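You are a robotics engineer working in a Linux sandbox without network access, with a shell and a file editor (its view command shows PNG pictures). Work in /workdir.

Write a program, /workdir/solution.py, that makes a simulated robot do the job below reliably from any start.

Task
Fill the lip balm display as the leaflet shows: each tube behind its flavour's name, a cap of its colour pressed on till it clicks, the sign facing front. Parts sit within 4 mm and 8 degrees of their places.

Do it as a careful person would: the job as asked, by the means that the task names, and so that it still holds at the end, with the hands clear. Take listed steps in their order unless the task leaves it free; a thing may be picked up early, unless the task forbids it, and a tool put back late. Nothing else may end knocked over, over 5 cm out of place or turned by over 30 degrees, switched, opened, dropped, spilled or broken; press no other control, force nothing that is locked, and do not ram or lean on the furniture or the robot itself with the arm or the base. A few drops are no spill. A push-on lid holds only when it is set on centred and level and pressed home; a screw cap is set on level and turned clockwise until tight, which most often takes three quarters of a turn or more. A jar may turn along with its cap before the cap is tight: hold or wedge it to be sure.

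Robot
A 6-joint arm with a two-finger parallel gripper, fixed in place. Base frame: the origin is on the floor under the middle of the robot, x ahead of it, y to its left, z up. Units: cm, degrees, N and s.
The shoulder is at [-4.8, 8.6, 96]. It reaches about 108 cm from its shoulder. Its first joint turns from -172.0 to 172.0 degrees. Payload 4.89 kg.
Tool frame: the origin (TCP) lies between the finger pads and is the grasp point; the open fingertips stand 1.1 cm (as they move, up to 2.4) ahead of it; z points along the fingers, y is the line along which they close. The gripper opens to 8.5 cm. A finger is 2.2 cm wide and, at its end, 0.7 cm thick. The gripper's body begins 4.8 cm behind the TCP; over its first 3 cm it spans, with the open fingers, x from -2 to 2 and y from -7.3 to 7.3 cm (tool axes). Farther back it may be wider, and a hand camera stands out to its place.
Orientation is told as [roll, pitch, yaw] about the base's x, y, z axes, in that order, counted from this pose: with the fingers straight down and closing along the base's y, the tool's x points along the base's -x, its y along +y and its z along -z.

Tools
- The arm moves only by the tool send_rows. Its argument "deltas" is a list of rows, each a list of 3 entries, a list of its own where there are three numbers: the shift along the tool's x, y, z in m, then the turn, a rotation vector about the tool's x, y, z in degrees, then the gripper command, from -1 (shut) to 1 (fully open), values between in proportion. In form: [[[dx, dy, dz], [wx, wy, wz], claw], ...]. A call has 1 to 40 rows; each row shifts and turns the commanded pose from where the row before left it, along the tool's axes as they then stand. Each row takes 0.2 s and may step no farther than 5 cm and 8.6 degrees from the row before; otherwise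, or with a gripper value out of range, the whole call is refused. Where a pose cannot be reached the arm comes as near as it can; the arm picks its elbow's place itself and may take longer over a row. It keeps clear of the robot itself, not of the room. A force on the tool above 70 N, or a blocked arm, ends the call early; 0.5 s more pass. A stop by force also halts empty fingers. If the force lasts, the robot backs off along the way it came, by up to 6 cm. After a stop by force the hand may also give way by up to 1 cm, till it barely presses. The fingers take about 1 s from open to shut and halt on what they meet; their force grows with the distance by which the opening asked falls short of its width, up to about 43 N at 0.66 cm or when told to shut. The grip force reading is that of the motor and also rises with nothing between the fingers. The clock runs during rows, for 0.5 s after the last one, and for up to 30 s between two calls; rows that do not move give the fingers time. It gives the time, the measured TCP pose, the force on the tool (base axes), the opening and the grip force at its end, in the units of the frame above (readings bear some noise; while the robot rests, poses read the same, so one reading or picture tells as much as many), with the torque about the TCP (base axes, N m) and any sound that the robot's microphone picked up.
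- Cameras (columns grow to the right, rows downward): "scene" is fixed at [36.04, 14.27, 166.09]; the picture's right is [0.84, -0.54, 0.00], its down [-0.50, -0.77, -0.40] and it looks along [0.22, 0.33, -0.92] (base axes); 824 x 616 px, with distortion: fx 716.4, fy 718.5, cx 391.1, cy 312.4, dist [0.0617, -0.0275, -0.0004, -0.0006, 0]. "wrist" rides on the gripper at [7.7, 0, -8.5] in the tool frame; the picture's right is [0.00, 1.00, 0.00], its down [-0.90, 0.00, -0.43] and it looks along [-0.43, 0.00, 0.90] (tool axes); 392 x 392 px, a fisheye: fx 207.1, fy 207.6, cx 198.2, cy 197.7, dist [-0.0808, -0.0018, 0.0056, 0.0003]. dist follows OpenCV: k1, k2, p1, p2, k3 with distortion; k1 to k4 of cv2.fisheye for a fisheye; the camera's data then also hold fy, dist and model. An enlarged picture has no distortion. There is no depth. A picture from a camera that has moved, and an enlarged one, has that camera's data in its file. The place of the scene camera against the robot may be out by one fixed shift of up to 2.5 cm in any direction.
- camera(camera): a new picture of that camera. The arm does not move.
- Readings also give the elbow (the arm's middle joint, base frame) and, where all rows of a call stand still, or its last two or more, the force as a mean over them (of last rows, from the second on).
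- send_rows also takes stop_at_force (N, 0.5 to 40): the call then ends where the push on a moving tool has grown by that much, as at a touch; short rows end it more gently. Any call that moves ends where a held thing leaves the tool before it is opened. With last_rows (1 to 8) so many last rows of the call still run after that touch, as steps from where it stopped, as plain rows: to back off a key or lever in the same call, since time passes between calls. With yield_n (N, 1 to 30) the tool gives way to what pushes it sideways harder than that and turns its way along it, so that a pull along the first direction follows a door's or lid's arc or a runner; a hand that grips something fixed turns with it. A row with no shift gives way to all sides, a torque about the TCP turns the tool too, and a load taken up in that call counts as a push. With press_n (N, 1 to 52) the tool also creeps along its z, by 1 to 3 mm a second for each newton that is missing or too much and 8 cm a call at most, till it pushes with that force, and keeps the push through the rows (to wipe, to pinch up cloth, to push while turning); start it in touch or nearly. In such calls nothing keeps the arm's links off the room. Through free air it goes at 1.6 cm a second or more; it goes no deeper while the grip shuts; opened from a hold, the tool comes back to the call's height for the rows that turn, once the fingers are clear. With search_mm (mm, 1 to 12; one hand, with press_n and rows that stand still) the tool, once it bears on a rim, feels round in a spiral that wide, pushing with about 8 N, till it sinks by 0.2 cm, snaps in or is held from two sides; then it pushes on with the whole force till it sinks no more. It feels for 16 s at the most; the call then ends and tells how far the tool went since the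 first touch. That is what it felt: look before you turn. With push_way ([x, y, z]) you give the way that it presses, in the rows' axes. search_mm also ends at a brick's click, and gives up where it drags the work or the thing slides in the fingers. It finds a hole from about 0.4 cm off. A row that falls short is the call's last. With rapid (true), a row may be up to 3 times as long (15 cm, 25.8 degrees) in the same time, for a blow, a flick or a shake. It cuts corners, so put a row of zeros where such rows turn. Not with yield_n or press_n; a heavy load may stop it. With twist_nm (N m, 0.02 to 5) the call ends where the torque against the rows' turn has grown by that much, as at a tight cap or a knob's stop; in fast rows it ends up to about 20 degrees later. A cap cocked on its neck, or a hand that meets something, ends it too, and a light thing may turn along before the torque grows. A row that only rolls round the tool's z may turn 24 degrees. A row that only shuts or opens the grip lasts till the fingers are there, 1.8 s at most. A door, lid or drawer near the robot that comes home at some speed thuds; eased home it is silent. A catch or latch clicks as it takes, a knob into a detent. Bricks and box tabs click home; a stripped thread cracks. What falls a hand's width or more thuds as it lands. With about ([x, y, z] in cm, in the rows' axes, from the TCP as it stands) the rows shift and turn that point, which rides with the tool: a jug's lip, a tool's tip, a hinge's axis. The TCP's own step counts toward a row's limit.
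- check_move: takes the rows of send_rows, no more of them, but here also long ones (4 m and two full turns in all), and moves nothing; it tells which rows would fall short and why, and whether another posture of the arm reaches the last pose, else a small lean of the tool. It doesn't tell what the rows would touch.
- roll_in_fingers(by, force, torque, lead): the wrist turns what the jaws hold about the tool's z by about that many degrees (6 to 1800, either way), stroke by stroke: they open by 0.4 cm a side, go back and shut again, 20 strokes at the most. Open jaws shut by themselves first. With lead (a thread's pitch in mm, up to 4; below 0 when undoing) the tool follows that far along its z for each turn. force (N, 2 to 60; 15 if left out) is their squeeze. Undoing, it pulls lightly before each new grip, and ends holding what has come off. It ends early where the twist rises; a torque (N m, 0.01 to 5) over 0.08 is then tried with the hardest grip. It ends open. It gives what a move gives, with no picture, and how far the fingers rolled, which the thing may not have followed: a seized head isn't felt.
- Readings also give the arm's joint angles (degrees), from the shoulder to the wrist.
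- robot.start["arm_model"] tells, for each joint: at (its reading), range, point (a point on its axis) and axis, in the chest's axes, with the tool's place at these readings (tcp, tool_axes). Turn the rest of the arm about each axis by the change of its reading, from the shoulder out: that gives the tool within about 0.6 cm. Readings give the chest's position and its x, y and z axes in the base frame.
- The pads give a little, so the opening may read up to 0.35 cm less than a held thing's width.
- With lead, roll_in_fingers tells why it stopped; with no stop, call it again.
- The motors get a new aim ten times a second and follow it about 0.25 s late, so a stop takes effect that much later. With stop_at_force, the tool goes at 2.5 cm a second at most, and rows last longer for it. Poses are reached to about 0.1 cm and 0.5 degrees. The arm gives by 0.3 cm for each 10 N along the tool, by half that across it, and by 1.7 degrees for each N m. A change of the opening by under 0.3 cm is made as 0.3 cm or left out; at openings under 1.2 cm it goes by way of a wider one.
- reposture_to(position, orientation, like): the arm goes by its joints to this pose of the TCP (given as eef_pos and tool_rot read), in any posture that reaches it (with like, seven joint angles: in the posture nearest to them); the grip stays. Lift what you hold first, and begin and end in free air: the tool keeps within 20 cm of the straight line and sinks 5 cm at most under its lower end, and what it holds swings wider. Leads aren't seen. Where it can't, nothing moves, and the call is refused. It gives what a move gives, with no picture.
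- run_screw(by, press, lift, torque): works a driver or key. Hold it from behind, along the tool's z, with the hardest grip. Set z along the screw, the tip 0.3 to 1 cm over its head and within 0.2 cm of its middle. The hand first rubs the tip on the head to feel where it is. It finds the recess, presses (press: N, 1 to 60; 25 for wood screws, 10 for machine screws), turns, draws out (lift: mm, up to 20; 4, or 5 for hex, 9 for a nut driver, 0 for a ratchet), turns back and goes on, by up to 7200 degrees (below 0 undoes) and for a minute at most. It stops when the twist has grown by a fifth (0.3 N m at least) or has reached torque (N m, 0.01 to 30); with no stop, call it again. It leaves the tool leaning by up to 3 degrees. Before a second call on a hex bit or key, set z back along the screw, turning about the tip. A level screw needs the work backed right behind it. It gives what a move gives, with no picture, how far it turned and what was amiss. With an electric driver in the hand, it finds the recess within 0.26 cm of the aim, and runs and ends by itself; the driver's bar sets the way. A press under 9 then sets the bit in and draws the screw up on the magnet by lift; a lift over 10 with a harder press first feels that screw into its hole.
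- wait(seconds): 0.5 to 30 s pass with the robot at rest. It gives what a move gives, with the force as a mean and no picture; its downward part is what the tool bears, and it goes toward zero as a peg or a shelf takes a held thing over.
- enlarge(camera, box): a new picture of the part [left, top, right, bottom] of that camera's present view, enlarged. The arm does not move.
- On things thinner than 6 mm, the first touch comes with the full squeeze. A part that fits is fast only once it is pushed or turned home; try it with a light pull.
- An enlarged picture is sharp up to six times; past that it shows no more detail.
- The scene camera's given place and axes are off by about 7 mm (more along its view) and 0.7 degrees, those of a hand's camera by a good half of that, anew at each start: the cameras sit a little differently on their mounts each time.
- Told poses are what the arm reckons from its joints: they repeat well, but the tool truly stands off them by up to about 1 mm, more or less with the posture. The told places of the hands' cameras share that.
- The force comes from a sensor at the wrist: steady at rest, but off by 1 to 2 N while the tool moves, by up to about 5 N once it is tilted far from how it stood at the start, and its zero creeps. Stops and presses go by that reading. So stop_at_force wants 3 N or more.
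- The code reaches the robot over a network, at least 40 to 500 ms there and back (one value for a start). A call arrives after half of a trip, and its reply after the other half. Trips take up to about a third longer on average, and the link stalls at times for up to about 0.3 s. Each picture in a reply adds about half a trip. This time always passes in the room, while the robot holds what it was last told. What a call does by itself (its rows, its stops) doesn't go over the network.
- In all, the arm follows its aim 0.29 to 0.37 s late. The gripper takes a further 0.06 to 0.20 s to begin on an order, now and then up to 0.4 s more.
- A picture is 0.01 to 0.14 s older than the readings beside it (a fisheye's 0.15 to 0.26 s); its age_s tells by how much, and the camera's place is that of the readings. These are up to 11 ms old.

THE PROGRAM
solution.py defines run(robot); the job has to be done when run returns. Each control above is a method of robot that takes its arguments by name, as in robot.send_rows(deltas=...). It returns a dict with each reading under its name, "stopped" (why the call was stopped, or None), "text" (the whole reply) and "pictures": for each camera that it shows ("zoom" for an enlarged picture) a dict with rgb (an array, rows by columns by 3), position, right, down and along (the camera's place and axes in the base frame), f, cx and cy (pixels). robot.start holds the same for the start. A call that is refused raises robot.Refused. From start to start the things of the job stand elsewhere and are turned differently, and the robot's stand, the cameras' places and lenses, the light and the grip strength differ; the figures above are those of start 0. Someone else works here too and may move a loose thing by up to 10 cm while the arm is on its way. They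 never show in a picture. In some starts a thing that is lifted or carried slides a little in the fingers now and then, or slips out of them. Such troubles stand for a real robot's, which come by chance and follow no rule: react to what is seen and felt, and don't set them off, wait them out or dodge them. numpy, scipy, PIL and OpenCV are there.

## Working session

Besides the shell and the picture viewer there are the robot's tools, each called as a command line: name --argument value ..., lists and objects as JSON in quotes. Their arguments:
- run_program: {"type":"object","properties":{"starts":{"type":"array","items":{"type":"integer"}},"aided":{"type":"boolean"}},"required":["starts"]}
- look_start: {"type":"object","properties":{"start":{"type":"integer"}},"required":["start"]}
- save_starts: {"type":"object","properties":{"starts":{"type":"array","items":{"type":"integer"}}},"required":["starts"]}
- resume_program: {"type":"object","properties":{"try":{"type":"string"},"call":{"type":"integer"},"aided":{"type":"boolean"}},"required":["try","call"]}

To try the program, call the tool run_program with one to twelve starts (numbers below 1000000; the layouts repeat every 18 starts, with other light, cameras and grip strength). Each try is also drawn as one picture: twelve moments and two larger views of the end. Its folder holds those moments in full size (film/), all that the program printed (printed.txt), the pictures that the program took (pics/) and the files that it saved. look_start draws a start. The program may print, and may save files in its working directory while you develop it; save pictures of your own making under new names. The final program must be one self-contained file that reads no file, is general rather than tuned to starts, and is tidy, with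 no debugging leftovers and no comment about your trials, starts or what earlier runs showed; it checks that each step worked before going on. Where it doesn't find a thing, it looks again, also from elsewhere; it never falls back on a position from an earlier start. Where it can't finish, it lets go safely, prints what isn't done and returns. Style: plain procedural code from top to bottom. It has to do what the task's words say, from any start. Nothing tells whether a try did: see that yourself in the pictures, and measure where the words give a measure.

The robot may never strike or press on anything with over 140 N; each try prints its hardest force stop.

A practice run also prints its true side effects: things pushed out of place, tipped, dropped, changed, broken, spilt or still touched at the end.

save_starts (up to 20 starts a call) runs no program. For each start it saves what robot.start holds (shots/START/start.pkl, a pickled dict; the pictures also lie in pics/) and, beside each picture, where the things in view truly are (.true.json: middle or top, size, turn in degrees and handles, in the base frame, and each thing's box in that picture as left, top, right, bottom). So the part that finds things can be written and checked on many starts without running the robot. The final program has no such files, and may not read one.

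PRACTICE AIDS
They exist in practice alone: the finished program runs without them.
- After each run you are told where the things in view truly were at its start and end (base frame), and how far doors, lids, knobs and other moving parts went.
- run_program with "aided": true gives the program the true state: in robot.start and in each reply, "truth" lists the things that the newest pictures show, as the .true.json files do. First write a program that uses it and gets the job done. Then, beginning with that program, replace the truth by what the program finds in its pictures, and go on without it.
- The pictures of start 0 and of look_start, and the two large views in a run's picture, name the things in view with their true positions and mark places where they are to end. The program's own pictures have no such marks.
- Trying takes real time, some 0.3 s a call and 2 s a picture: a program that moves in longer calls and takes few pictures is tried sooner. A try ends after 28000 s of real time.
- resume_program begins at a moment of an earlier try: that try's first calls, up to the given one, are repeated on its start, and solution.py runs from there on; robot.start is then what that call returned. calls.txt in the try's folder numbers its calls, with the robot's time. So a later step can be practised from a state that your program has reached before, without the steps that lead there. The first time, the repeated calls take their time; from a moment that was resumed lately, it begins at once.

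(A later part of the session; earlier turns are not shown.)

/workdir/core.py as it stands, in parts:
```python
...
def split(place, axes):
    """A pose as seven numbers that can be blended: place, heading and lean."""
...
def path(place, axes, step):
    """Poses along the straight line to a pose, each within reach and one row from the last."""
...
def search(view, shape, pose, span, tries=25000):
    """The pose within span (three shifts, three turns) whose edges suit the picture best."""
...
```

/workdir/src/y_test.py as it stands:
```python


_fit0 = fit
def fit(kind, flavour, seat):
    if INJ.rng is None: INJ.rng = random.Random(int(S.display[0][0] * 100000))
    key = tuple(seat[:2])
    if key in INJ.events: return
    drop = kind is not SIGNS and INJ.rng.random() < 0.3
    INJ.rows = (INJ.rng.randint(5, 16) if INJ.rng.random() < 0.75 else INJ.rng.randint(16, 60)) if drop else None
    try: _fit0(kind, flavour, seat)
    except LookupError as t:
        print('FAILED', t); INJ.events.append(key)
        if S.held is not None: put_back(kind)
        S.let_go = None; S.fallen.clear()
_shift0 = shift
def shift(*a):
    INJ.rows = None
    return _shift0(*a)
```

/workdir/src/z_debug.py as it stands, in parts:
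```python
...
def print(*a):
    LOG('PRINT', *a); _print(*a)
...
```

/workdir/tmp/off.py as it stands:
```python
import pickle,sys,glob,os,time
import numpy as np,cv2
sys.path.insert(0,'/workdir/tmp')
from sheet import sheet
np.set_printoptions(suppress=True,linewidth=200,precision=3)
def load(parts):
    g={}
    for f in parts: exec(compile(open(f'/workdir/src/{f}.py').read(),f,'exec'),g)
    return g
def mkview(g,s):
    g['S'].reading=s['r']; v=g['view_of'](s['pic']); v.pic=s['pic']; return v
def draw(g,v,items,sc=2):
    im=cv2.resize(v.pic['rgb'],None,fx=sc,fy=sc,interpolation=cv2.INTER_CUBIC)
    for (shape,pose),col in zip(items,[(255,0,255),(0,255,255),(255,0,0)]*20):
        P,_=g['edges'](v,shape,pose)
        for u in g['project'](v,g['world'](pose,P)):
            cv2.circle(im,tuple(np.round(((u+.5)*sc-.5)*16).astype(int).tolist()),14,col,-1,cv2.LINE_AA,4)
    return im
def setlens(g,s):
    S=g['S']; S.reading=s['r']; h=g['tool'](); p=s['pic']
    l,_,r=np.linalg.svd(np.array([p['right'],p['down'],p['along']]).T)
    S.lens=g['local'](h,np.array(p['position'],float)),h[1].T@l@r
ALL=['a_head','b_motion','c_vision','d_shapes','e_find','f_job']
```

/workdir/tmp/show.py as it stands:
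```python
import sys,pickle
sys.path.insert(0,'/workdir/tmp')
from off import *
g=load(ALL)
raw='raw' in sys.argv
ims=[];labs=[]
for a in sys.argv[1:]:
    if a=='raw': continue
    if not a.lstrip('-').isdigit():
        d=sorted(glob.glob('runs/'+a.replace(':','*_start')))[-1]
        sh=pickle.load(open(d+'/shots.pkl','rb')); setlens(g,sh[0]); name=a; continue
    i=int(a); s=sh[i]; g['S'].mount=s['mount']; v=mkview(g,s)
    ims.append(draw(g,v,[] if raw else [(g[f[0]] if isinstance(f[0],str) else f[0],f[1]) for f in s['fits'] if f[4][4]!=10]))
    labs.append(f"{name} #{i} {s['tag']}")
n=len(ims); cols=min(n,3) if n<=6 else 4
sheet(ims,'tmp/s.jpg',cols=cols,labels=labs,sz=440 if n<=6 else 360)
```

run_program --starts '[19,22,110,116]' --aided true

```text
start 19: the program ran to its end; ended at 2811 s after 1567 calls; force stops 0; side effects: none; picture: runs/020_start19/film.png
truly, at the start (base frame, cm): lip balm display middle [66.5, 33.8, 78.2], turned -89.0 degrees; mint lip balm middle [65.5, 53.1, 77.6], turned -89.0 degrees; mint lip balm middle [61.0, 48.4, 77.6], turned -39.0 degrees; mint lip balm middle [70.1, 57.7, 77.6], turned 11.0 degrees; rose lip balm middle [60.9, 57.6, 77.6], turned -89.0 degrees; rose lip balm middle [65.6, 48.5, 77.6], turned -39.0 degrees; rose lip balm middle [70.1, 53.1, 77.6], turned 11.0 degrees; honey lip balm middle [60.9, 53.0, 77.6], turned -89.0 degrees; honey lip balm middle [65.5, 57.7, 77.6], turned -39.0 degrees; honey lip balm middle [70.2, 48.5, 77.6], turned 11.0 degrees; display sign middle [68.1, 12.9, 78.0], turned -109.0 degrees; green cap middle [43.5, 14.9, 75.3], turned -90.0 degrees; green cap middle [47.7, 23.2, 75.3], turned -90.0 degrees; green cap middle [51.8, 19.0, 75.3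], turned -90.0 degrees; pink cap middle [43.5, 19.0, 75.3], turned -90.0 degrees; pink cap middle [51.8, 23.2, 75.3], turned -90.0 degrees
truly, at the end (base frame, cm): lip balm display middle [67.8, 31.0, 78.2], turned -108.0 degrees; mint lip balm middle [68.0, 36.2, 79.7], turned -150.0 degrees; mint lip balm middle [72.1, 34.8, 80.9], turned -102.0 degrees; mint lip balm middle [63.7, 37.6, 78.5], turned -32.0 degrees; rose lip balm middle [66.0, 28.5, 79.9], turned -33.0 degrees; rose lip balm middle [70.5, 30.1, 80.9], turned -102.0 degrees; rose lip balm middle [62.2, 32.8, 78.5], turned -26.0 degrees; honey lip balm middle [69.1, 25.4, 80.9], turned -152.0 degrees; honey lip balm middle [64.8, 26.8, 79.7], turned -82.0 degrees; honey lip balm middle [71.8, 42.5, 74.8], turned -72.0 degrees; display sign middle [74.0, 28.9, 84.4], turned -108.0 degrees; green cap middle [72.1, 34.8, 83.6], turned -159.0 degrees; green cap middle [68.0, 36.2, 82.4], turned -99.0 degrees; green cap middle [63.7, 37.6, 81.2], turned -96.0 degrees; pink cap middle [70.5, 30.1, 83.6], turned -41.0 degrees; pink cap middle [51.8, 23.2, 75.3], turned -90.0 degrees
Trying again: stopped in row 1: the held thing left the tool.
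Trying again: stopped in row 1: the held thing left the tool.
Trying again: stopped in row 1: the held thing left the tool.
Trying again: stopped in row 1: the held thing left the tool.
Trying again: the fingers missed a fallen part.
Trying again: stopped in row 2: the force on the tool changed by as much as was asked; the commanded pose now lies on the row's line, as far along as the tool got.
Trying again: stopped in row 4: the force on the tool changed by as much as was asked; the commanded pose now lies on the row's line, as far along as the tool got.
Trying again: stopped in row 4: the force on the tool changed by as much as was asked; the commanded pose now lies on the row's line, as far along as the tool got.
Trying again: the fingers missed a fallen part.
Trying again: stopped in row 3: the force on the tool changed by as much as was asked; the commanded pose now lies on the row's line, as far along as the tool got.
Trying again: the fingers missed a fallen part.
Trying again: the fingers missed a fallen part.
Trying again: stopped in row 4: the force on the tool changed by as much as was asked; the commanded pose now lies on the row's line, as far along as the tool got.
Trying again: the fingers missed a fallen part.
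Trying again: the fingers missed a fallen part.
Trying again: the fingers missed a fallen part.
Trying again: the fingers missed a fallen part.
Trying again: stopped in row 4: the force on the tool changed by as much as was asked; the commanded pose now lies on the row's line, as far along as the tool got.
Trying again: stopped in row 1: the held thing left the tool.
Trying again: the cap would not go home.
Trying again: the cap would not go home.
Trying again: the cap would not go home.
Trying again: the cap would not go home.
Trying again: the cap would not go home.
Trying again: the cap would not go home.
Trying again: the cap would not go home.
Trying again: the cap would not go home.
Trying again: the cap would not go home.
FAILED the rose cap could not be seated
Trying again: stopped in row 1: the held thing left the tool.
FAILED no honey tube was found
real 1457 cpu 296

start 22: the program ran to its end; ended at 1837 s after 917 calls; force stops 0; side effects: none; picture: runs/020_start22/film.png
truly, at the start (base frame, cm): lip balm display middle [76.1, 49.5, 78.2], turned -83.0 degrees; mint lip balm middle [67.3, 67.5, 77.6], turned -92.0 degrees; mint lip balm middle [62.6, 63.1, 77.6], turned -42.0 degrees; mint lip balm middle [72.1, 72.0, 77.6], turned 8.0 degrees; rose lip balm middle [62.9, 72.3, 77.6], turned -92.0 degrees; rose lip balm middle [67.2, 62.9, 77.6], turned -42.0 degrees; rose lip balm middle [71.9, 67.4, 77.6], turned 8.0 degrees; honey lip balm middle [62.7, 67.7, 77.6], turned -92.0 degrees; honey lip balm middle [67.5, 72.1, 77.6], turned -42.0 degrees; honey lip balm middle [71.8, 62.8, 77.6], turned 8.0 degrees; display sign middle [77.9, 30.4, 78.0], turned -106.0 degrees; green cap middle [54.6, 24.9, 75.3], turned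 -82.0 degrees; green cap middle [57.6, 33.7, 75.3], turned -82.0 degrees; green cap middle [62.2, 30.1, 75.3], turned -82.0 degrees; pink cap middle [54.0, 29.0, 75.3], turned -82.0 degrees; pink cap middle [61.7, 34.2, 75.3], turned -82.0 degrees
truly, at the end (base frame, cm): lip balm display middle [76.1, 49.5, 78.2], turned -83.0 degrees; mint lip balm middle [74.1, 54.2, 79.7], turned -122.0 degrees; mint lip balm middle [78.4, 54.8, 80.9], turned -71.0 degrees; mint lip balm middle [69.7, 53.8, 78.5], turned -51.0 degrees; rose lip balm middle [74.6, 49.4, 79.7], turned -140.0 degrees; rose lip balm middle [79.0, 49.8, 80.9], turned -71.0 degrees; rose lip balm middle [70.3, 48.8, 78.5], turned -13.0 degrees; honey lip balm middle [79.6, 44.9, 80.9], turned -124.0 degrees; honey lip balm middle [70.9, 43.8, 78.5], turned 50.0 degrees; honey lip balm middle [75.2, 44.4, 79.7], turned -22.0 degrees; display sign middle [82.7, 50.1, 84.4], turned -83.0 degrees; green cap middle [78.4, 54.8, 83.6], turned -127.0 degrees; green cap middle [74.1, 54.2, 82.4], turned -97.0 degrees; green cap middle [69.7, 53.8, 81.2], turned -96.0 degrees; pink cap middle [74.6, 49.4, 82.4], turned -87.0 degrees; pink cap middle [70.3, 48.8, 81.2], turned -89.0 degrees
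Trying again: the rose cap is no longer where it was.
Trying again: stopped in row 1: the held thing left the tool.
Trying again: stopped in row 1: the held thing left the tool.
Trying again: stopped in row 1: the held thing left the tool.
Trying again: stopped in row 1: the held thing left the tool.
Trying again: stopped in row 1: the held thing left the tool.
real 845 cpu 120

start 110: the program ran to its end; ended at 1491 s after 800 calls; force stops 0; side effects: none; picture: runs/020_start110/film.png
truly, at the start (base frame, cm): lip balm display middle [70.6, 35.4, 78.2], turned -104.0 degrees; mint lip balm middle [70.1, 55.6, 77.6], turned -106.0 degrees; mint lip balm middle [64.4, 52.5, 77.6], turned -56.0 degrees; mint lip balm middle [75.8, 58.7, 77.6], turned -6.0 degrees; rose lip balm middle [67.0, 61.3, 77.6], turned -106.0 degrees; rose lip balm middle [68.8, 51.2, 77.6], turned -56.0 degrees; rose lip balm middle [74.5, 54.3, 77.6], turned -6.0 degrees; honey lip balm middle [65.7, 56.9, 77.6], turned -106.0 degrees; honey lip balm middle [71.4, 60.0, 77.6], turned -56.0 degrees; honey lip balm middle [73.2, 49.9, 77.6], turned -6.0 degrees; display sign middle [76.6, 15.1, 78.0], turned -121.0 degrees; green cap middle [53.5, 8.5, 75.3], turned -72.0 degrees; green cap middle [55.0, 17.6, 75.3], turned -72.0 degrees; green cap middle [60.2, 14.9, 75.3], turned -72.0 degrees; pink cap middle [52.3, 12.4, 75.3], turned -72.0 degrees; pink cap middle [58.9, 18.9, 75.3], turned -72.0 degrees
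truly, at the end (base frame, cm): lip balm display middle [70.6, 35.4, 78.2], turned -104.0 degrees; mint lip balm middle [70.4, 40.7, 79.7], turned -156.0 degrees; mint lip balm middle [74.7, 39.6, 80.9], turned -101.0 degrees; mint lip balm middle [66.1, 41.8, 78.5], turned -81.0 degrees; rose lip balm middle [69.1, 35.8, 79.7], turned -151.0 degrees; rose lip balm middle [73.5, 34.8, 80.9], turned -101.0 degrees; rose lip balm middle [64.9, 36.9, 78.5], turned -50.0 degrees; honey lip balm middle [72.2, 29.9, 80.9], turned -148.0 degrees; honey lip balm middle [63.6, 32.0, 78.5], turned -99.0 degrees; honey lip balm middle [68.0, 31.0, 79.7], turned -52.0 degrees; display sign middle [77.0, 34.0, 84.4], turned -104.0 degrees; green cap middle [74.7, 39.6, 83.6], turned -58.0 degrees; green cap middle [70.4, 40.7, 82.4], turned 177.0 degrees; green cap middle [66.1, 41.8, 81.2], turned -10.0 degrees; pink cap middle [73.5, 34.8, 83.6], turned -57.0 degrees; pink cap middle [69.1, 35.8, 82.4], turned -27.0 degrees
Trying again: stopped in row 5: the held thing left the tool; the commanded pose is now the measured one.
Trying again: the sign is no longer where it was.
Trying again: stopped in row 1: the held thing left the tool.
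real 708 cpu 83

start 116: the program ran to its end; ended at 1168 s after 578 calls; force stops 0; side effects: none; picture: runs/020_start116/film.png
truly, at the start (base frame, cm): lip balm display middle [72.0, 39.3, 78.2], turned -102.0 degrees; mint lip balm middle [64.7, 59.3, 77.6], turned -78.0 degrees; mint lip balm middle [61.2, 53.8, 77.6], turned -28.0 degrees; mint lip balm middle [68.2, 64.8, 77.6], turned 22.0 degrees; rose lip balm middle [59.2, 62.8, 77.6], turned -78.0 degrees; rose lip balm middle [65.7, 54.8, 77.6], turned -28.0 degrees; rose lip balm middle [69.2, 60.3, 77.6], turned 22.0 degrees; honey lip balm middle [60.2, 58.3, 77.6], turned -78.0 degrees; honey lip balm middle [63.7, 63.8, 77.6], turned -28.0 degrees; honey lip balm middle [70.2, 55.8, 77.6], turned 22.0 degrees; display sign middle [84.9, 16.9, 78.0], turned -118.0 degrees; green cap middle [64.5, 14.5, 75.3], turned -80.0 degrees; green cap middle [67.1, 23.4, 75.3], turned -80.0 degrees; green cap middle [71.9, 20.0, 75.3], turned -80.0 degrees; pink cap middle [63.7, 18.6, 75.3], turned -80.0 degrees; pink cap middle [71.1, 24.1, 75.3], turned -80.0 degrees
truly, at the end (base frame, cm): lip balm display middle [66.7, 39.1, 78.2], turned -97.0 degrees; mint lip balm middle [70.2, 43.7, 80.9], turned -108.0 degrees; mint lip balm middle [66.9, 25.0, 75.4], turned 16.0 degrees; mint lip balm middle [68.2, 64.8, 77.6], turned 22.0 degrees; rose lip balm middle [59.2, 62.8, 77.6], turned -78.0 degrees; rose lip balm middle [69.6, 38.8, 80.9], turned -92.0 degrees; rose lip balm middle [69.2, 60.3, 77.6], turned 22.0 degrees; honey lip balm middle [69.0, 33.8, 80.9], turned -108.0 degrees; honey lip balm middle [63.7, 63.8, 77.6], turned -28.0 degrees; honey lip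 balm middle [70.2, 55.8, 77.6], turned 22.0 degrees; display sign middle [84.4, 31.7, 74.3], turned -95.0 degrees; green cap middle [67.2, 27.8, 74.9], turned -59.0 degrees; green cap middle [66.9, 23.1, 75.3], turned -78.0 degrees; green cap middle [71.9, 20.0, 75.3], turned -80.0 degrees; pink cap middle [63.7, 18.6, 75.3], turned -80.0 degrees; pink cap middle [71.2, 24.1, 75.3], turned -80.0 degrees
Trying again: stopped in row 1: the held thing left the tool; the commanded pose is now the measured one.
Trying again: the sign is no longer where it was.
Trying again: the sign is no longer where it was.
Trying again: the sign is no longer where it was.
Trying again: the sign is no longer where it was.
Trying again: the sign is no longer where it was.
Trying again: the sign is no longer where it was.
Trying again: the sign is no longer where it was.
Trying again: the sign is no longer where it was.
FAILED the display sign could not be seated
Trying again: stopped in row 1: the held thing left the tool.
Trying again: the fingers missed a fallen part.
Trying again: the fingers missed a fallen part.
Trying again: the fingers missed a fallen part.
Trying again: the fingers missed a fallen part.
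Trying again: the fingers missed a fallen part.
Trying again: the fingers missed a fallen part.
Trying again: the fingers missed a fallen part.
Trying again: the fingers missed a fallen part.
Trying again: the fingers missed a fallen part.
Trying again: the fingers missed a fallen part.
Trying again: the fingers missed a fallen part.
Trying again: the fingers missed a fallen part.
Trying again: the fingers missed a fallen part.
Trying again: stopped in row 1: the held thing left the tool.
File "solution.py", line 1241, in fit
    pick(kind, flavour, seat, attempt)
    ~~~~^^^^^^^^^^^^^^^^^^^^^^^^^^^^^^
  File "solution.py", line 1092, in pick
    foot = stand_up(kind, flavour, S.fallen[kind.name, flavour], attempt > 3)
  File "solution.py", line 1367, in w
    r = f(*a, **k); after(r, *a, **k); return r
  File "solution.py", line 1057, in stand_up
    (spot, toward), missed = free_place(), []
                             ~~~~~~~~~~^^
  File "solution.py", line 1367, in w
    r = f(*a, **k); after(r, *a, **k); return r
  File "solution.py", line 1012, in free_place
    _, spot, heading = min(plans)
                       ~~~^^^^^^^
ValueError: min() iterable argument is empty

real 502 cpu 118
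```

```bash
cd /workdir; for s in 110 116; do echo "## $s"; grep -A24 '== sd' runs/020_start$s/log.txt | cut -c1-190; done
```

```text
## 110
27 == sd7
31   #10 find_sign SIGN_IN_REST like 0.61 at [76.75, 14.93, 74.17] d [-0.03, -0.67, -0.38] rot [0.0, 0.0, -0.1]
36   #11 pick_sign SIGN like 0.84 at [76.74, 15.03, 74.37] d [0.08, 0.06, 0.2] rot [0.0, 0.0, -0.1]
44   #12 pick_sign SIGN like 0.82 at [76.72, 15.14, 74.47] d [-0.08, -0.07, 0.11] rot [0.0, 0.0, 0.1]
52   settle [-0.05, 0.01, 0.0] [0.1, 0.17, 0.14] stretch 61.28
55   sink 4.9 8 False z 80.7 foot  F [0.0, 0.8, 0.6] open 2.86 
60   took [76.72, 15.14, 74.47] head 59.16 tilt 0 open 0.61 35.4
62   !!send stopped in row 5: the held thing left the tool; the commanded pose is now the measured one None [75.63, 13.45, 95.45] 0.0
62 PRINT Trying again: stopped in row 5: the held thing left the tool; the commanded pose is now the measured one.
70   #13 locate_display ? like 0.83 at [70.68, 35.47, 74.07] d [-0.01, -0.02, 0.01] rot [0.0, 0.0, -0.0]
70   #14 stands_at SIGN like 0.25 at [76.71, 34.26, 80.65] d [-0.28, -0.46, -0.32] rot [0.0, 0.5, 0.1]
84   sink 3.8 8 False z 89.09 foot  F [0.2, 0.1, -0.1] open 0.0 
88   pressed 
89   #15 locate_display ? like 0.81 at [70.68, 35.43, 74.09] d [0.03, 0.0, 0.02] rot [0.0, 0.0, -0.1]
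89   #16 stands_at SIGN like 0.25 at [76.99, 33.89, 80.42] d [-0.02, -0.1, -0.57] rot [2.1, -1.0, -0.4]
89   secure False 
94   #18 find_sign SIGN_IN_REST like 0.29 at [98.86, 50.38, 75.13] d [1.14, 0.31, 0.57] rot [0.0, 0.0, -1.0]
94   #19 find_sign SIGN_IN_REST like 0.01 at [52.03, -3.64, 75.01] d [1.0, 1.14, 0.46] rot [0.0, 0.0, -0.7]
94   #20 find_sign SIGN_IN_REST like 0.33 at [79.29, -6.9, 74.34] d [0.11, 0.25, -0.21] rot [0.0, 0.0, 3.2]
94   #21 find_sign SIGN_IN_REST like 0.33 at [94.73, 32.31, 74.15] d [-0.89, 1.82, -0.4] rot [0.0, 0.0, 8.4]
99   #23 find_sign SIGN_IN_REST like 0.0 at [114.38, 29.37, 74.55] d [0.0, 0.0, 0.0] rot [0.0, 0.0, 0.0]
99   #24 find_sign SIGN_IN_REST like 0.29 at [95.19, 65.99, 74.7] d [-1.0, -0.51, 0.15] rot [0.0, 0.0, 0.1]
99   #25 find_sign SIGN_IN_REST like 0.33 at [93.08, -39.05, 74.13] d [-0.13, -0.48, -0.43] rot [0.0, 0.0, 1.4]
99   #26 find_sign SIGN_IN_REST like 0.53 at [75.18, 14.17, 74.83] d [0.13, 0.12, 0.28] rot [0.0, 0.0, -0.3]
104   #27 pick_sign SIGN like 0.81 at [75.14, 14.07, 75.1] d [-0.1, -0.01, 0.27] rot [0.0, 0.0, 1.1]
## 116
28 == sd7
32   #10 find_sign SIGN_IN_REST like 0.71 at [84.96, 16.92, 74.22] d [0.05, -0.39, -0.29] rot [0.0, 0.0, -1.1]
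36   #11 pick_sign SIGN like 0.88 at [84.96, 16.88, 74.32] d [-0.03, -0.02, 0.11] rot [0.0, 0.0, -0.0]
45   #12 pick_sign SIGN like 0.88 at [84.93, 16.96, 74.43] d [-0.05, -0.07, 0.11] rot [0.0, 0.0, -0.0]
47   settle [0.02, 0.01, 0.02] [-0.04, 0.14, 0.2] stretch 69.72
50   sink 4.91 8 False z 80.78 foot  F [-0.8, 0.0, -0.2] open 2.84 
56   took [84.93, 16.96, 74.43] head 61.8 tilt 0 open 0.6 26.6
60   #13 locate_display ? like 0.68 at [71.92, 39.31, 74.04] d [-0.02, -0.03, 0.03] rot [0.0, 0.0, 0.1]
63   !!send stopped in row 1: the held thing left the tool; the commanded pose is now the measured one None [77.95, 35.98, 92.28] 0.0
63 PRINT Trying again: stopped in row 1: the held thing left the tool; the commanded pose is now the measured one.
72   #14 locate_display ? like 0.84 at [71.98, 39.29, 73.97] d [-0.0, 0.06, -0.06] rot [0.0, 0.0, -0.1]
72   #15 stands_at SIGN like 0.18 at [77.92, 37.8, 80.67] d [0.21, -0.47, -0.21] rot [1.0, 0.5, -0.1]
87   sink 3.8 8 False z 88.89 foot  F [0.1, 0.4, 0.2] open 0.0 
90   pressed 
92   #16 locate_display ? like 0.16 at [71.79, 39.62, 73.86] d [-0.28, -0.25, -0.12] rot [0.0, 0.0, 1.0]
95   #18 locate_display ? like 0.83 at [66.61, 39.21, 74.01] d [-0.14, -0.03, 0.01] rot [0.0, 0.0, -0.1]
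95   #19 stands_at SIGN like 0.32 at [72.98, 38.4, 81.0] d [0.01, -0.19, 0.09] rot [-3.0, -1.6, -0.6]
95   secure False 
100   #21 find_sign SIGN_IN_REST like 0.33 at [87.0, -1.07, 74.17] d [-0.59, 0.4, -0.34] rot [0.0, 0.0, 3.5]
100   #22 find_sign SIGN_IN_REST like 0.36 at [80.12, 20.37, 74.37] d [0.28, -0.15, -0.15] rot [0.0, 0.0, -0.4]
100   #23 find_sign SIGN_IN_REST like 0.51 at [99.76, 30.21, 74.22] d [0.13, 1.19, -0.3] rot [0.0, 0.0, 4.7]
106   #24 pick_sign SIGN like 0.33 at [100.66, 29.93, 74.7] d [-0.25, -0.92, 0.49] rot [0.0, 0.0, 0.2]
106 PRINT Trying again: the sign is no longer where it was.
111   #26 find_sign SIGN_IN_REST like 0.51 at [99.85, 30.16, 74.08] d [0.39, 0.65, -0.44] rot [0.0, 0.0, -0.1]
111   #27 find_sign SIGN_IN_REST like 0.33 at [63.08, 5.46, 74.98] d [0.59, 0.34, 0.46] rot [0.0, 0.0, 5.1]
```

```bash
cd /workdir; python3 tmp/show.py raw 020:110 22 27 28 020:116 13 14 16 17 20; grep -A16 '#27 pick_sign' runs/020_start110/log.txt | cut -c1-150;  python3 tmp/rec.py 020_start19 | tail -60 | cut -c1-130
```

```text
104   #27 pick_sign SIGN like 0.81 at [75.14, 14.07, 75.1] d [-0.1, -0.01, 0.27] rot [0.0, 0.0, 1.1]
112   #28 pick_sign SIGN like 0.39 at [75.23, 14.26, 75.0] d [-0.21, -0.01, -0.1] rot [0.0, 0.0, -1.6]
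112 PRINT Trying again: the sign is no longer where it was.
118   #30 find_sign SIGN_IN_REST like 0.27 at [98.14, 50.14, 74.86] d [0.96, 0.22, 0.3] rot [0.0, 0.0, -0.7]
118   #31 find_sign SIGN_IN_REST like 0.01 at [51.39, -3.39, 74.14] d [1.04, 0.68, -0.41] rot [0.0, 0.0, 5.0]
118   #32 find_sign SIGN_IN_REST like 0.33 at [79.27, -6.69, 74.56] d [-0.41, 0.1, 0.01] rot [0.0, 0.0, 1.5]
118   #33 find_sign SIGN_IN_REST like 0.15 at [94.11, 30.41, 74.23] d [-0.73, -0.23, -0.32] rot [0.0, 0.0, -5.8]
123   #35 find_sign SIGN_IN_REST like 0.3 at [93.18, 64.04, 74.48] d [-1.29, -0.34, -0.07] rot [0.0, 0.0, -1.2]
123   #36 find_sign SIGN_IN_REST like 0.34 at [92.41, -38.05, 74.34] d [-1.06, -0.31, -0.22] rot [0.0, 0.0, 1.5]
123   #37 find_sign SIGN_IN_REST like 0.52 at [75.21, 14.14, 74.88] d [0.07, 0.04, 0.33] rot [0.0, 0.0, -0.2]
128   #38 pick_sign SIGN like 0.81 at [75.13, 14.04, 75.11] d [-0.13, 0.02, 0.23] rot [0.0, 0.0, 0.9]
136   #39 pick_sign SIGN like 0.56 at [74.86, 13.75, 74.97] d [0.38, -0.09, -0.14] rot [0.0, 0.0, -2.4]
138   settle [0.01, 0.06, 0.02] [0.14, 0.03, 0.18] stretch 59.38
142   sink 5.16 8 False z 81.26 foot  F [-0.8, 0.7, 0.8] open 2.79 
147   took [74.86, 13.75, 74.97] head 58.32 tilt 0 open 0.61 35.8
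151   #40 locate_display ? like 0.77 at [70.68, 35.45, 74.02] d [-0.02, -0.0, -0.07] rot [0.0, 0.0, 0.1]
155   #41 measure_entry ? like 0.73 at [70.7, 35.48, 74.03] d [-0.04, 0.01, 0.01] rot [0.0, 0.0, -0.0]
tm3 [69.3, 38.86, 80.49]
tm3 133   !!send stopped in row 1: the held thing left the tool 
   OK
th3 [69.36, 28.83, 89.19]
th3 242   !!send stopped in row 1: the held thing left the tool 
     #47 ([68.75,30.66,82.93],-152,0) []
     STOOD [68.75,30.66,79.83]
   OK
cr3 [69.3, 33.87, 89.19]
cr3 432   !!send stopped in row 1: the held thing left the tool 
    (1x none) #76 ([56.74,26.31,74.88],74,179) [('pink cap',[56.8,26.4,74.9],180,-79.0)]
     plan [-0.52,-0.13,1.8] head 14 z [0.0,0.0,-1.0] open 2.68 clear 0.74
     shift [48.16,45.3,75.74] [0.0,0.0,-1.0]
     #79 ([48.11,45.27,74.93],100,179) [('pink cap',[48.2,45.3,74.9],180,-14.0)]
     shift [48.0,44.41,74.74] [0.18,0.98,0.0]
     #82 ([48.42,44.87,74.71],79,91) [('pink cap',[48.5,44.9,74.8],90,-11.0)]
     shift [48.16,45.3,73.94] [0.0,0.0,1.0]
     #85 ([48.09,45.16,74.74],61,1) [('pink cap',[48.2,45.2,74.9],0,7.0)]
     STOOD [48.09,45.16,73.84]
   OK
th-2 [64.98, 28.79, 89.31]
th-2 914   !!send stopped in row 1: the held thing left the tool 
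    (2x none) #125 ([71.07,44.22,74.89],20,91) [('honey',[71.2,44.3,74.8],90,110.0)]
     plan [1.03,1.18,2.02] head -100 z [-0.06,-0.34,-0.94] open 7.25 clear 1.13
     !the fingers missed a fallen part.
     #128 ([71.24,43.77,74.75],20,88) [('honey',[71.3,43.8,74.8],90,110.0)]
     plan [-1.05,-0.39,1.97] head 20 z [-0.32,-0.12,-0.94] open 2.65 clear 0.0
     !stopped in row 2: force
     #131 ([71.3,43.81,74.72],20,91) [('honey',[71.3,43.8,74.8],90,110.0)]
     plan [0.0,0.0,1.8] head -70 z [0.0,0.0,-1.0] open 7.35 clear -0.05
     !stopped in row 4: force
     plan [0.0,0.0,1.8] head -10 z [0.0,0.0,-1.0] open 4.16 clear -0.04
     plan [0.48,0.56,2.03] head 50 z [-0.22,-0.26,-0.94] open 4.16 clear 0.0
     !the fingers missed a fallen part.
     plan [-1.06,-0.38,2.07] head 20 z [-0.32,-0.12,-0.94] open 2.65 clear 0.0
     !stopped in row 3: force
     plan [1.03,1.17,2.02] head -100 z [-0.06,-0.34,-0.94] open 7.25 clear 0.72
     #146 ([71.45,43.17,74.83],19,91) [('honey',[71.6,43.2,74.8],90,109.0)]
     plan [-0.28,0.83,2.03] head -71 z [0.11,-0.32,-0.94] open 7.36 clear 0.0
     plan [0.88,0.3,1.78] head -41 z [0.0,0.0,-1.0] open 7.25 clear -0.21
     !stopped in row 4: force
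     plan [0.49,0.55,2.03] head 49 z [-0.23,-0.26,-0.94] open 4.16 clear 0.0
     plan [1.53,0.52,1.77] head -11 z [0.0,0.0,-1.0] open 4.16 clear 0.0
     plan [0.0,0.0,1.8] head 19 z [0.0,0.0,-1.0] open 2.65 clear -0.26
     plan [-0.28,0.83,2.03] head -71 z [0.11,-0.32,-0.94] open 7.35 clear 0.0
     #164 ([71.74,42.47,74.73],18,91) [('honey',[71.8,42.5,74.8],90,-72.0)]
     plan [0.0,0.0,1.8] head -42 z [0.0,0.0,-1.0] open 7.25 clear -0.27
     !stopped in row 4: force
     STOOD None
   OK
cr-2 [66.37, 31.49, 81.1]
cr-2 1657   !!send stopped in row 1: the held thing left the tool
     !the cap would not go home.
     FAILED the rose cap could not be seated
tm-6 [63.63, 37.69, 89.07]
tm-6 2354   !!send stopped in row 1: the held thing left the tool
    (9x none) #384 ([67.3,44.56,79.25],-132,0) [('mint',[67.4,44.6,79.1],0,7.0)]
     STOOD [67.3,44.56,76.15]
   OK
     FAILED no honey tube was found
```

View /workdir/tmp/s.jpg

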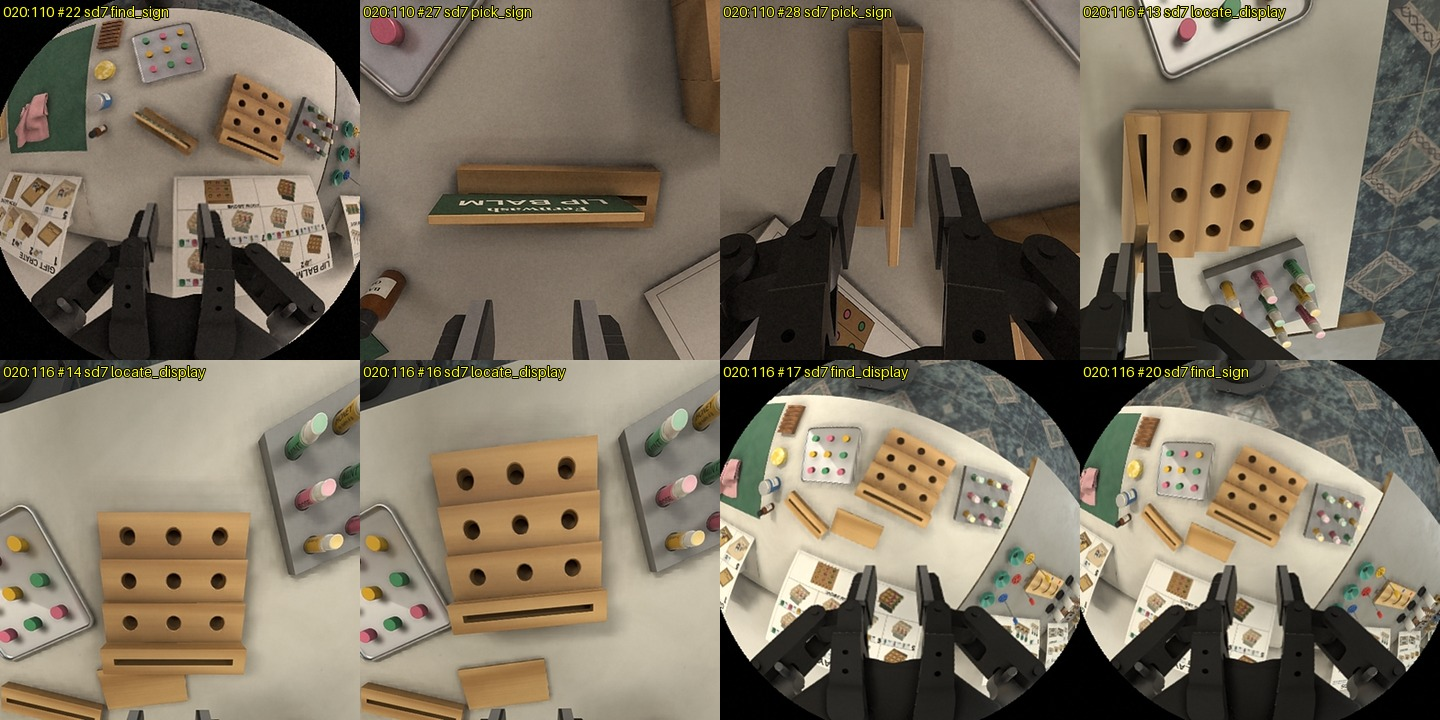

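```bash
cd /workdir; cat > tmp/nat.py <<'EOF'
import sys,glob,re,os
n=0
for d in sorted(glob.glob('runs/*')):
    if not os.path.exists(d+'/log.txt') or d[5:8]<(sys.argv[1] if len(sys.argv)>1 else '0'): continue
    step='';k=0;out=[];t0=0
    for l in open(d+'/log.txt'):
        if '== ' in l: step=l.split('== ')[1].strip()
        if ' took ' in l: k+=1; t0=int(l.split()[0])
        if '!!send' in l and 'left the tool; the' in l: out.append(f'OUT {step} lift{k} +{int(l.split()[0])-t0}s')
        m=re.search(r'measure_held .* d (\[[^\]]*\]) rot (\[[^\]]*\])',l)
        m=re.search(r' held (\[[^\]]*\]) (\[[^\]]*\])',l)
        if m and step[0]!='s':
            p,r=eval(m.group(1)),eval(m.group(2))
            if abs(r[1])>1.5: out.append(f'slide {step} lift{k} rot {r[1]} {p}')
            elif step[0]=='t' and p[2]>6.2 or step[0]=='c' and p[2]>3.45: out.append(f'slide {step} lift{k} {p}')
        if 'locate_display' in l and float(l.split('like ')[1].split()[0])<0.38 and step: out.append(f'display? {step}')
    n+=k>=15
    if out: print(d[5:],k,out[:5])
print(n,'long runs')
EOF
python3 tmp/nat.py
```

```text
010_start25 11 ['slide tm3 lift2 rot 2.2 [-0.26, 0.11, 6.36]', 'slide tr3 lift3 rot 2.0 [-0.27, 0.1, 6.26]', 'slide th3 lift4 rot 2.2 [-0.32, 0.12, 6.17]', 'slide tm-2 lift8 rot 2.1 [-0.29, 0.11, 6.27]', 'slide th-2 lift10 rot 2.4 [-0.42, 0.11, 6.4]']
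014_start133 15 ['OUT tr-2 lift9 +4s', 'slide tm-6 lift15 [0.04, -0.01, 6.87]']
016_start202 16 ['OUT th3 lift4 +4s', 'slide th3 lift5 [1.47, -0.01, 7.84]']
017_start18 17 ['slide tr3 lift4 rot 5.7 [-0.42, -0.01, 5.16]', 'slide tr3 lift4 rot 6.0 [-0.45, -0.01, 5.21]', 'slide tr3 lift4 rot 6.3 [-0.47, -0.01, 5.26]', 'slide tr3 lift4 rot 6.3 [-0.47, -0.01, 5.27]', 'slide tr3 lift4 rot 6.3 [-0.47, -0.01, 5.27]']
019_start110 23 ['slide tm-2 lift10 [-0.12, 0.01, 6.67]']
020_start110 21 ['OUT sd7 lift1 +2s']
020_start116 6 ['OUT sd7 lift1 +7s', 'display? sd7']
020_start19 21 ['slide tm3 lift2 [0.07, -0.03, 8.04]', 'display? th-2']
49 long runs
```

```bash
cd /workdir && ls && wc -l src/*.py && cat build.sh && cat src/a_head.py src/b_motion.py
```

```text
build.sh
core.py
pics
runs
shots
solution.py
src
start0
tmp
   30 src/a_head.py
  193 src/b_motion.py
  224 src/c_vision.py
   52 src/collect0.py
   39 src/d_shapes.py
  118 src/e_find.py
  704 src/f_job.py
   61 src/y_collect.py
   28 src/y_inject.py
   18 src/y_test.py
   74 src/z_debug.py
 1541 total
#!/bin/bash
cd /workdir
cat src/a_head.py src/b_motion.py src/c_vision.py src/d_shapes.py src/e_find.py src/f_job.py | cat -s | python3 -c "
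import sys,re
s=sys.stdin.read()
s=re.sub(r'\n+(?=(def |# -----))', '\n\n\n', s)
s=re.sub(r'(# -----[^\n]*\n(?:#[^\n]*\n)*)\n+', r'\1\n', s)
s=re.sub(r'(\n    [^\n]*)\n\n(?=[A-Z#])', lambda m: m.group(1)+('\n\n\n' if m.group(1).startswith('\n    return') else '\n\n'), s)
sys.stdout.write(s.rstrip()+'\n')" > core.py
case "$1" in
final) cp core.py solution.py;;
collect) cat core.py src/y_inject.py src/y_collect.py src/z_debug.py > solution.py;;
inject) cat core.py src/y_inject.py src/y_test.py src/z_debug.py > solution.py;;
*) cat core.py src/z_debug.py > solution.py;;
esac
python3 -c "import solution"
"""Fill the lip balm display: the sign first, then row by row the tubes and their caps.

Lengths are in cm and angles in degrees. A pose is a pair (place, axes) in the base frame.
"""
import functools
import itertools
from types import SimpleNamespace

import cv2
import numpy as np
from scipy import ndimage
from scipy.spatial.transform import Rotation

# The arm and the hand.
SHOULDER = np.array([6.0, 0.0, 0.0])    # from the chest
SIDE_STEP, WRIST_LINK, HAND_LINK = 13.4, 10.0, 24.2
STRETCH = 80.8                          # the most that is asked from shoulder to wrist
ROLL = 165.0                            # the most that is asked of the last joint
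FULL_OPEN = 8.5
FINGERTIP = 2.35                        # ahead of the TCP
LENS = np.array([7.7, 0.0, -8.5])       # the wrist camera in the tool frame
PRE_OPEN = 2.8                          # the opening that goes round a part
TALLEST = 15.3                          # what is carried stays this high above the table
TILTS = (0, 5, 10, 15, 20, 25, 30)      # of the fingers against a standing part
TUMBLE = -50.0                          # their tilt before a fallen part gets a quarter turn
DOWN = np.diag([-1.0, 1.0, -1.0])
UP = np.array([0.0, 0.0, 1.0])

S = SimpleNamespace()                   # what is known of the robot and the room


# ---------------------------------------------------------------- geometry

def spin(vector):
    """The rotation matrix for a rotation vector."""
    return Rotation.from_rotvec(vector, degrees=True).as_matrix()


def spin_of(axes):
    """The rotation vector of a rotation matrix."""
    return Rotation.from_matrix(axes).as_rotvec(degrees=True)


def unit(vector):
    return vector / np.linalg.norm(vector, axis=-1, keepdims=True)


def wrap(angle):
    return (angle + 180.0) % 360.0 - 180.0


def bearing(vector):
    return np.degrees(np.arctan2(vector[1], vector[0]))


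def level(angle):
    """The level unit vector of a bearing."""
    return spin(angle * UP)[:, 0]


def at_height(place, height):
    return np.array([place[0], place[1], height])


def world(pose, points):
    return pose[0] + np.asarray(points, float) @ pose[1].T


def local(pose, points):
    return (points - pose[0]) @ pose[1]


def attitude(heading, tilt=0.0):
    """Tool axes: the camera looks along the heading, and the fingers lean that way by tilt."""
    return spin(heading * UP) @ spin([0, -tilt, 0]) @ DOWN


# ---------------------------------------------------------------- the arm

def posture(place, axes):
    """The arm's stretch, its first joint and its last joint for a pose of the tool."""
    wrist = place - HAND_LINK * axes[:, 2] - S.shoulder
    first = bearing(wrist) - np.degrees(np.arcsin(min(1.0, SIDE_STEP / np.hypot(*wrist[:2]))))
    side = level(first + 90)
    link = unit(np.cross(axes[:, 2], side))
    last = bearing(-link @ axes * [1, -1, 1])
    return np.linalg.norm(wrist - WRIST_LINK * link - SIDE_STEP * side), first, last


def outward(place):
    """The bearing of the arm when the tool stands upright at a place."""
    return posture(place, DOWN)[1]


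def within_reach(place, axes):
    """The axes, leaned outward as far as it takes to reach the place."""
    for _ in range(120):
        stretch, first, _ = posture(place, axes)
        if stretch <= STRETCH:
            break
        axes = spin(0.5 * level(first - 90)) @ axes
    return axes


def tool():
    """The measured pose of the tool."""
    turn = Rotation.from_euler("xyz", S.reading["tool_rot"], degrees=True).as_matrix()
    return np.array(S.reading["eef_pos"], float), turn @ DOWN


def send(poses, **guard):
    """Steps the tool through the poses. Returns why it was stopped, or None."""
    claw = float(np.clip(2 * S.opening / FULL_OPEN - 1, -1, 1))
    for first in range(0, len(poses), 40):
        rows = []
        for pose in poses[first:first + 40]:
            rows.append([(local(S.aim, pose[0]) / 100).tolist(),
                         spin_of(S.aim[1].T @ pose[1]).tolist(), claw])
            S.aim = pose
        S.reading = S.robot.send_rows(deltas=rows, **guard)
        S.heard += str(S.reading.get("heard", ""))
        place, axes = tool()
        astray = (np.linalg.norm(place - S.aim[0]) > 0.3
                  or np.linalg.norm(spin_of(axes.T @ S.aim[1])) > 1.2)
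        if S.reading["stopped"] or (astray and not guard):
            S.aim = place, axes
        if S.reading["stopped"]:
            return S.reading["stopped"]
    return None


def split(place, axes):
    """A pose as seven numbers that can be blended: place, heading and lean."""
    lean = np.cross(-UP, axes[:, 2])
    lean = lean * np.degrees(np.arccos(np.clip(-axes[2, 2], -1, 1))) / max(np.linalg.norm(lean), 1e-9)
    middle = outward(place)
    heading = middle + wrap(bearing(-(spin(-lean) @ axes)[:, 0]) - middle)
    return np.r_[place, heading, lean]


def path(place, axes, step):
    """Poses along the straight line to a pose, each within reach and one row from the last."""
    begin, end = split(*S.aim), split(place, axes)
    count = int(max(np.linalg.norm(end[:3] - begin[:3]) / step, np.linalg.norm(end[3:] - begin[3:]) / 8)) + 1
    for _ in range(8):
        poses = [S.aim]
        for q in np.linspace(begin, end, count + 1)[1:]:
            poses.append((q[:3], within_reach(q[:3], spin(q[4:]) @ attitude(q[3]))))
        if max(np.linalg.norm(spin_of(a[1].T @ b[1])) for a, b in zip(poses, poses[1:])) < 8.4:
            break
        count += count // 3 + 1
    return poses[1:]


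def move(place, axes=None, step=4.0, **guard):
    """Goes straight to a pose and comes to rest. Returns why it was stopped, or None."""
    poses = path(np.asarray(place, float), S.aim[1] if axes is None else axes, step)
    return send(poses + poses[-1:] * (0 if guard else 2), **guard)


def grip(opening):
    """Sets the fingers and returns the opening that they reach."""
    S.opening = opening
    send([S.aim] * 4)
    return S.reading["opening"]


def go(place, axes=None, step=4.0):
    """A move through free air."""
    stopped = move(place, axes, step)
    if stopped:
        raise RuntimeError(stopped)


def rise():
    """Straight up, until the fingers and what they hold are above everything on the table."""
    safe = S.table + TALLEST + (FINGERTIP if S.held is None else max(FINGERTIP, S.held[0][2]))
    if S.aim[0][2] < safe - 0.2:
        go(at_height(S.aim[0], safe))
    return safe


def travel(place, axes):
    """Up and across, to a pose or to the safe height above it."""
    go(at_height(place, max(rise(), place[2])), axes)


def lower(place, axes):
    """Down to a pose, stopping at anything that is in the way."""
    stopped = move(place, axes, stop_at_force=8)
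    if stopped:
        raise RuntimeError(stopped)
    go(place, axes)


def hover(place, axes):
    """Up, across and down to a pose."""
    travel(place, axes)
    lower(place, axes)


def settle(place, axes, ahead, tolerance):
    """Brings the point that far ahead of the TCP exactly over its aim.

    Tiny steps aren't followed, so each correction swings out first.
    """
    for attempt in range(10):
        stopped = send(path(place + 0.35, spin([0.9, 0.9, 0.9]) @ axes, 4.0) + [(place, axes)] * 3)
        if stopped:
            raise RuntimeError(stopped)
        S.aim = tool()
        miss = world(S.aim, ahead * UP) - world((place, axes), ahead * UP)
        if np.hypot(*miss[:2]) < tolerance + 0.003 * attempt and np.linalg.norm(spin_of(S.aim[1].T @ axes)) < 0.45:
            break


def sink(depth, force, step=0.1):
    """Straight down until the push has grown by force. Returns whether it has."""
    stopped = move(S.aim[0] - depth * UP, step=step, stop_at_force=force)
    if stopped and "force" not in stopped:
        raise RuntimeError(stopped)
    return bool(stopped)
```

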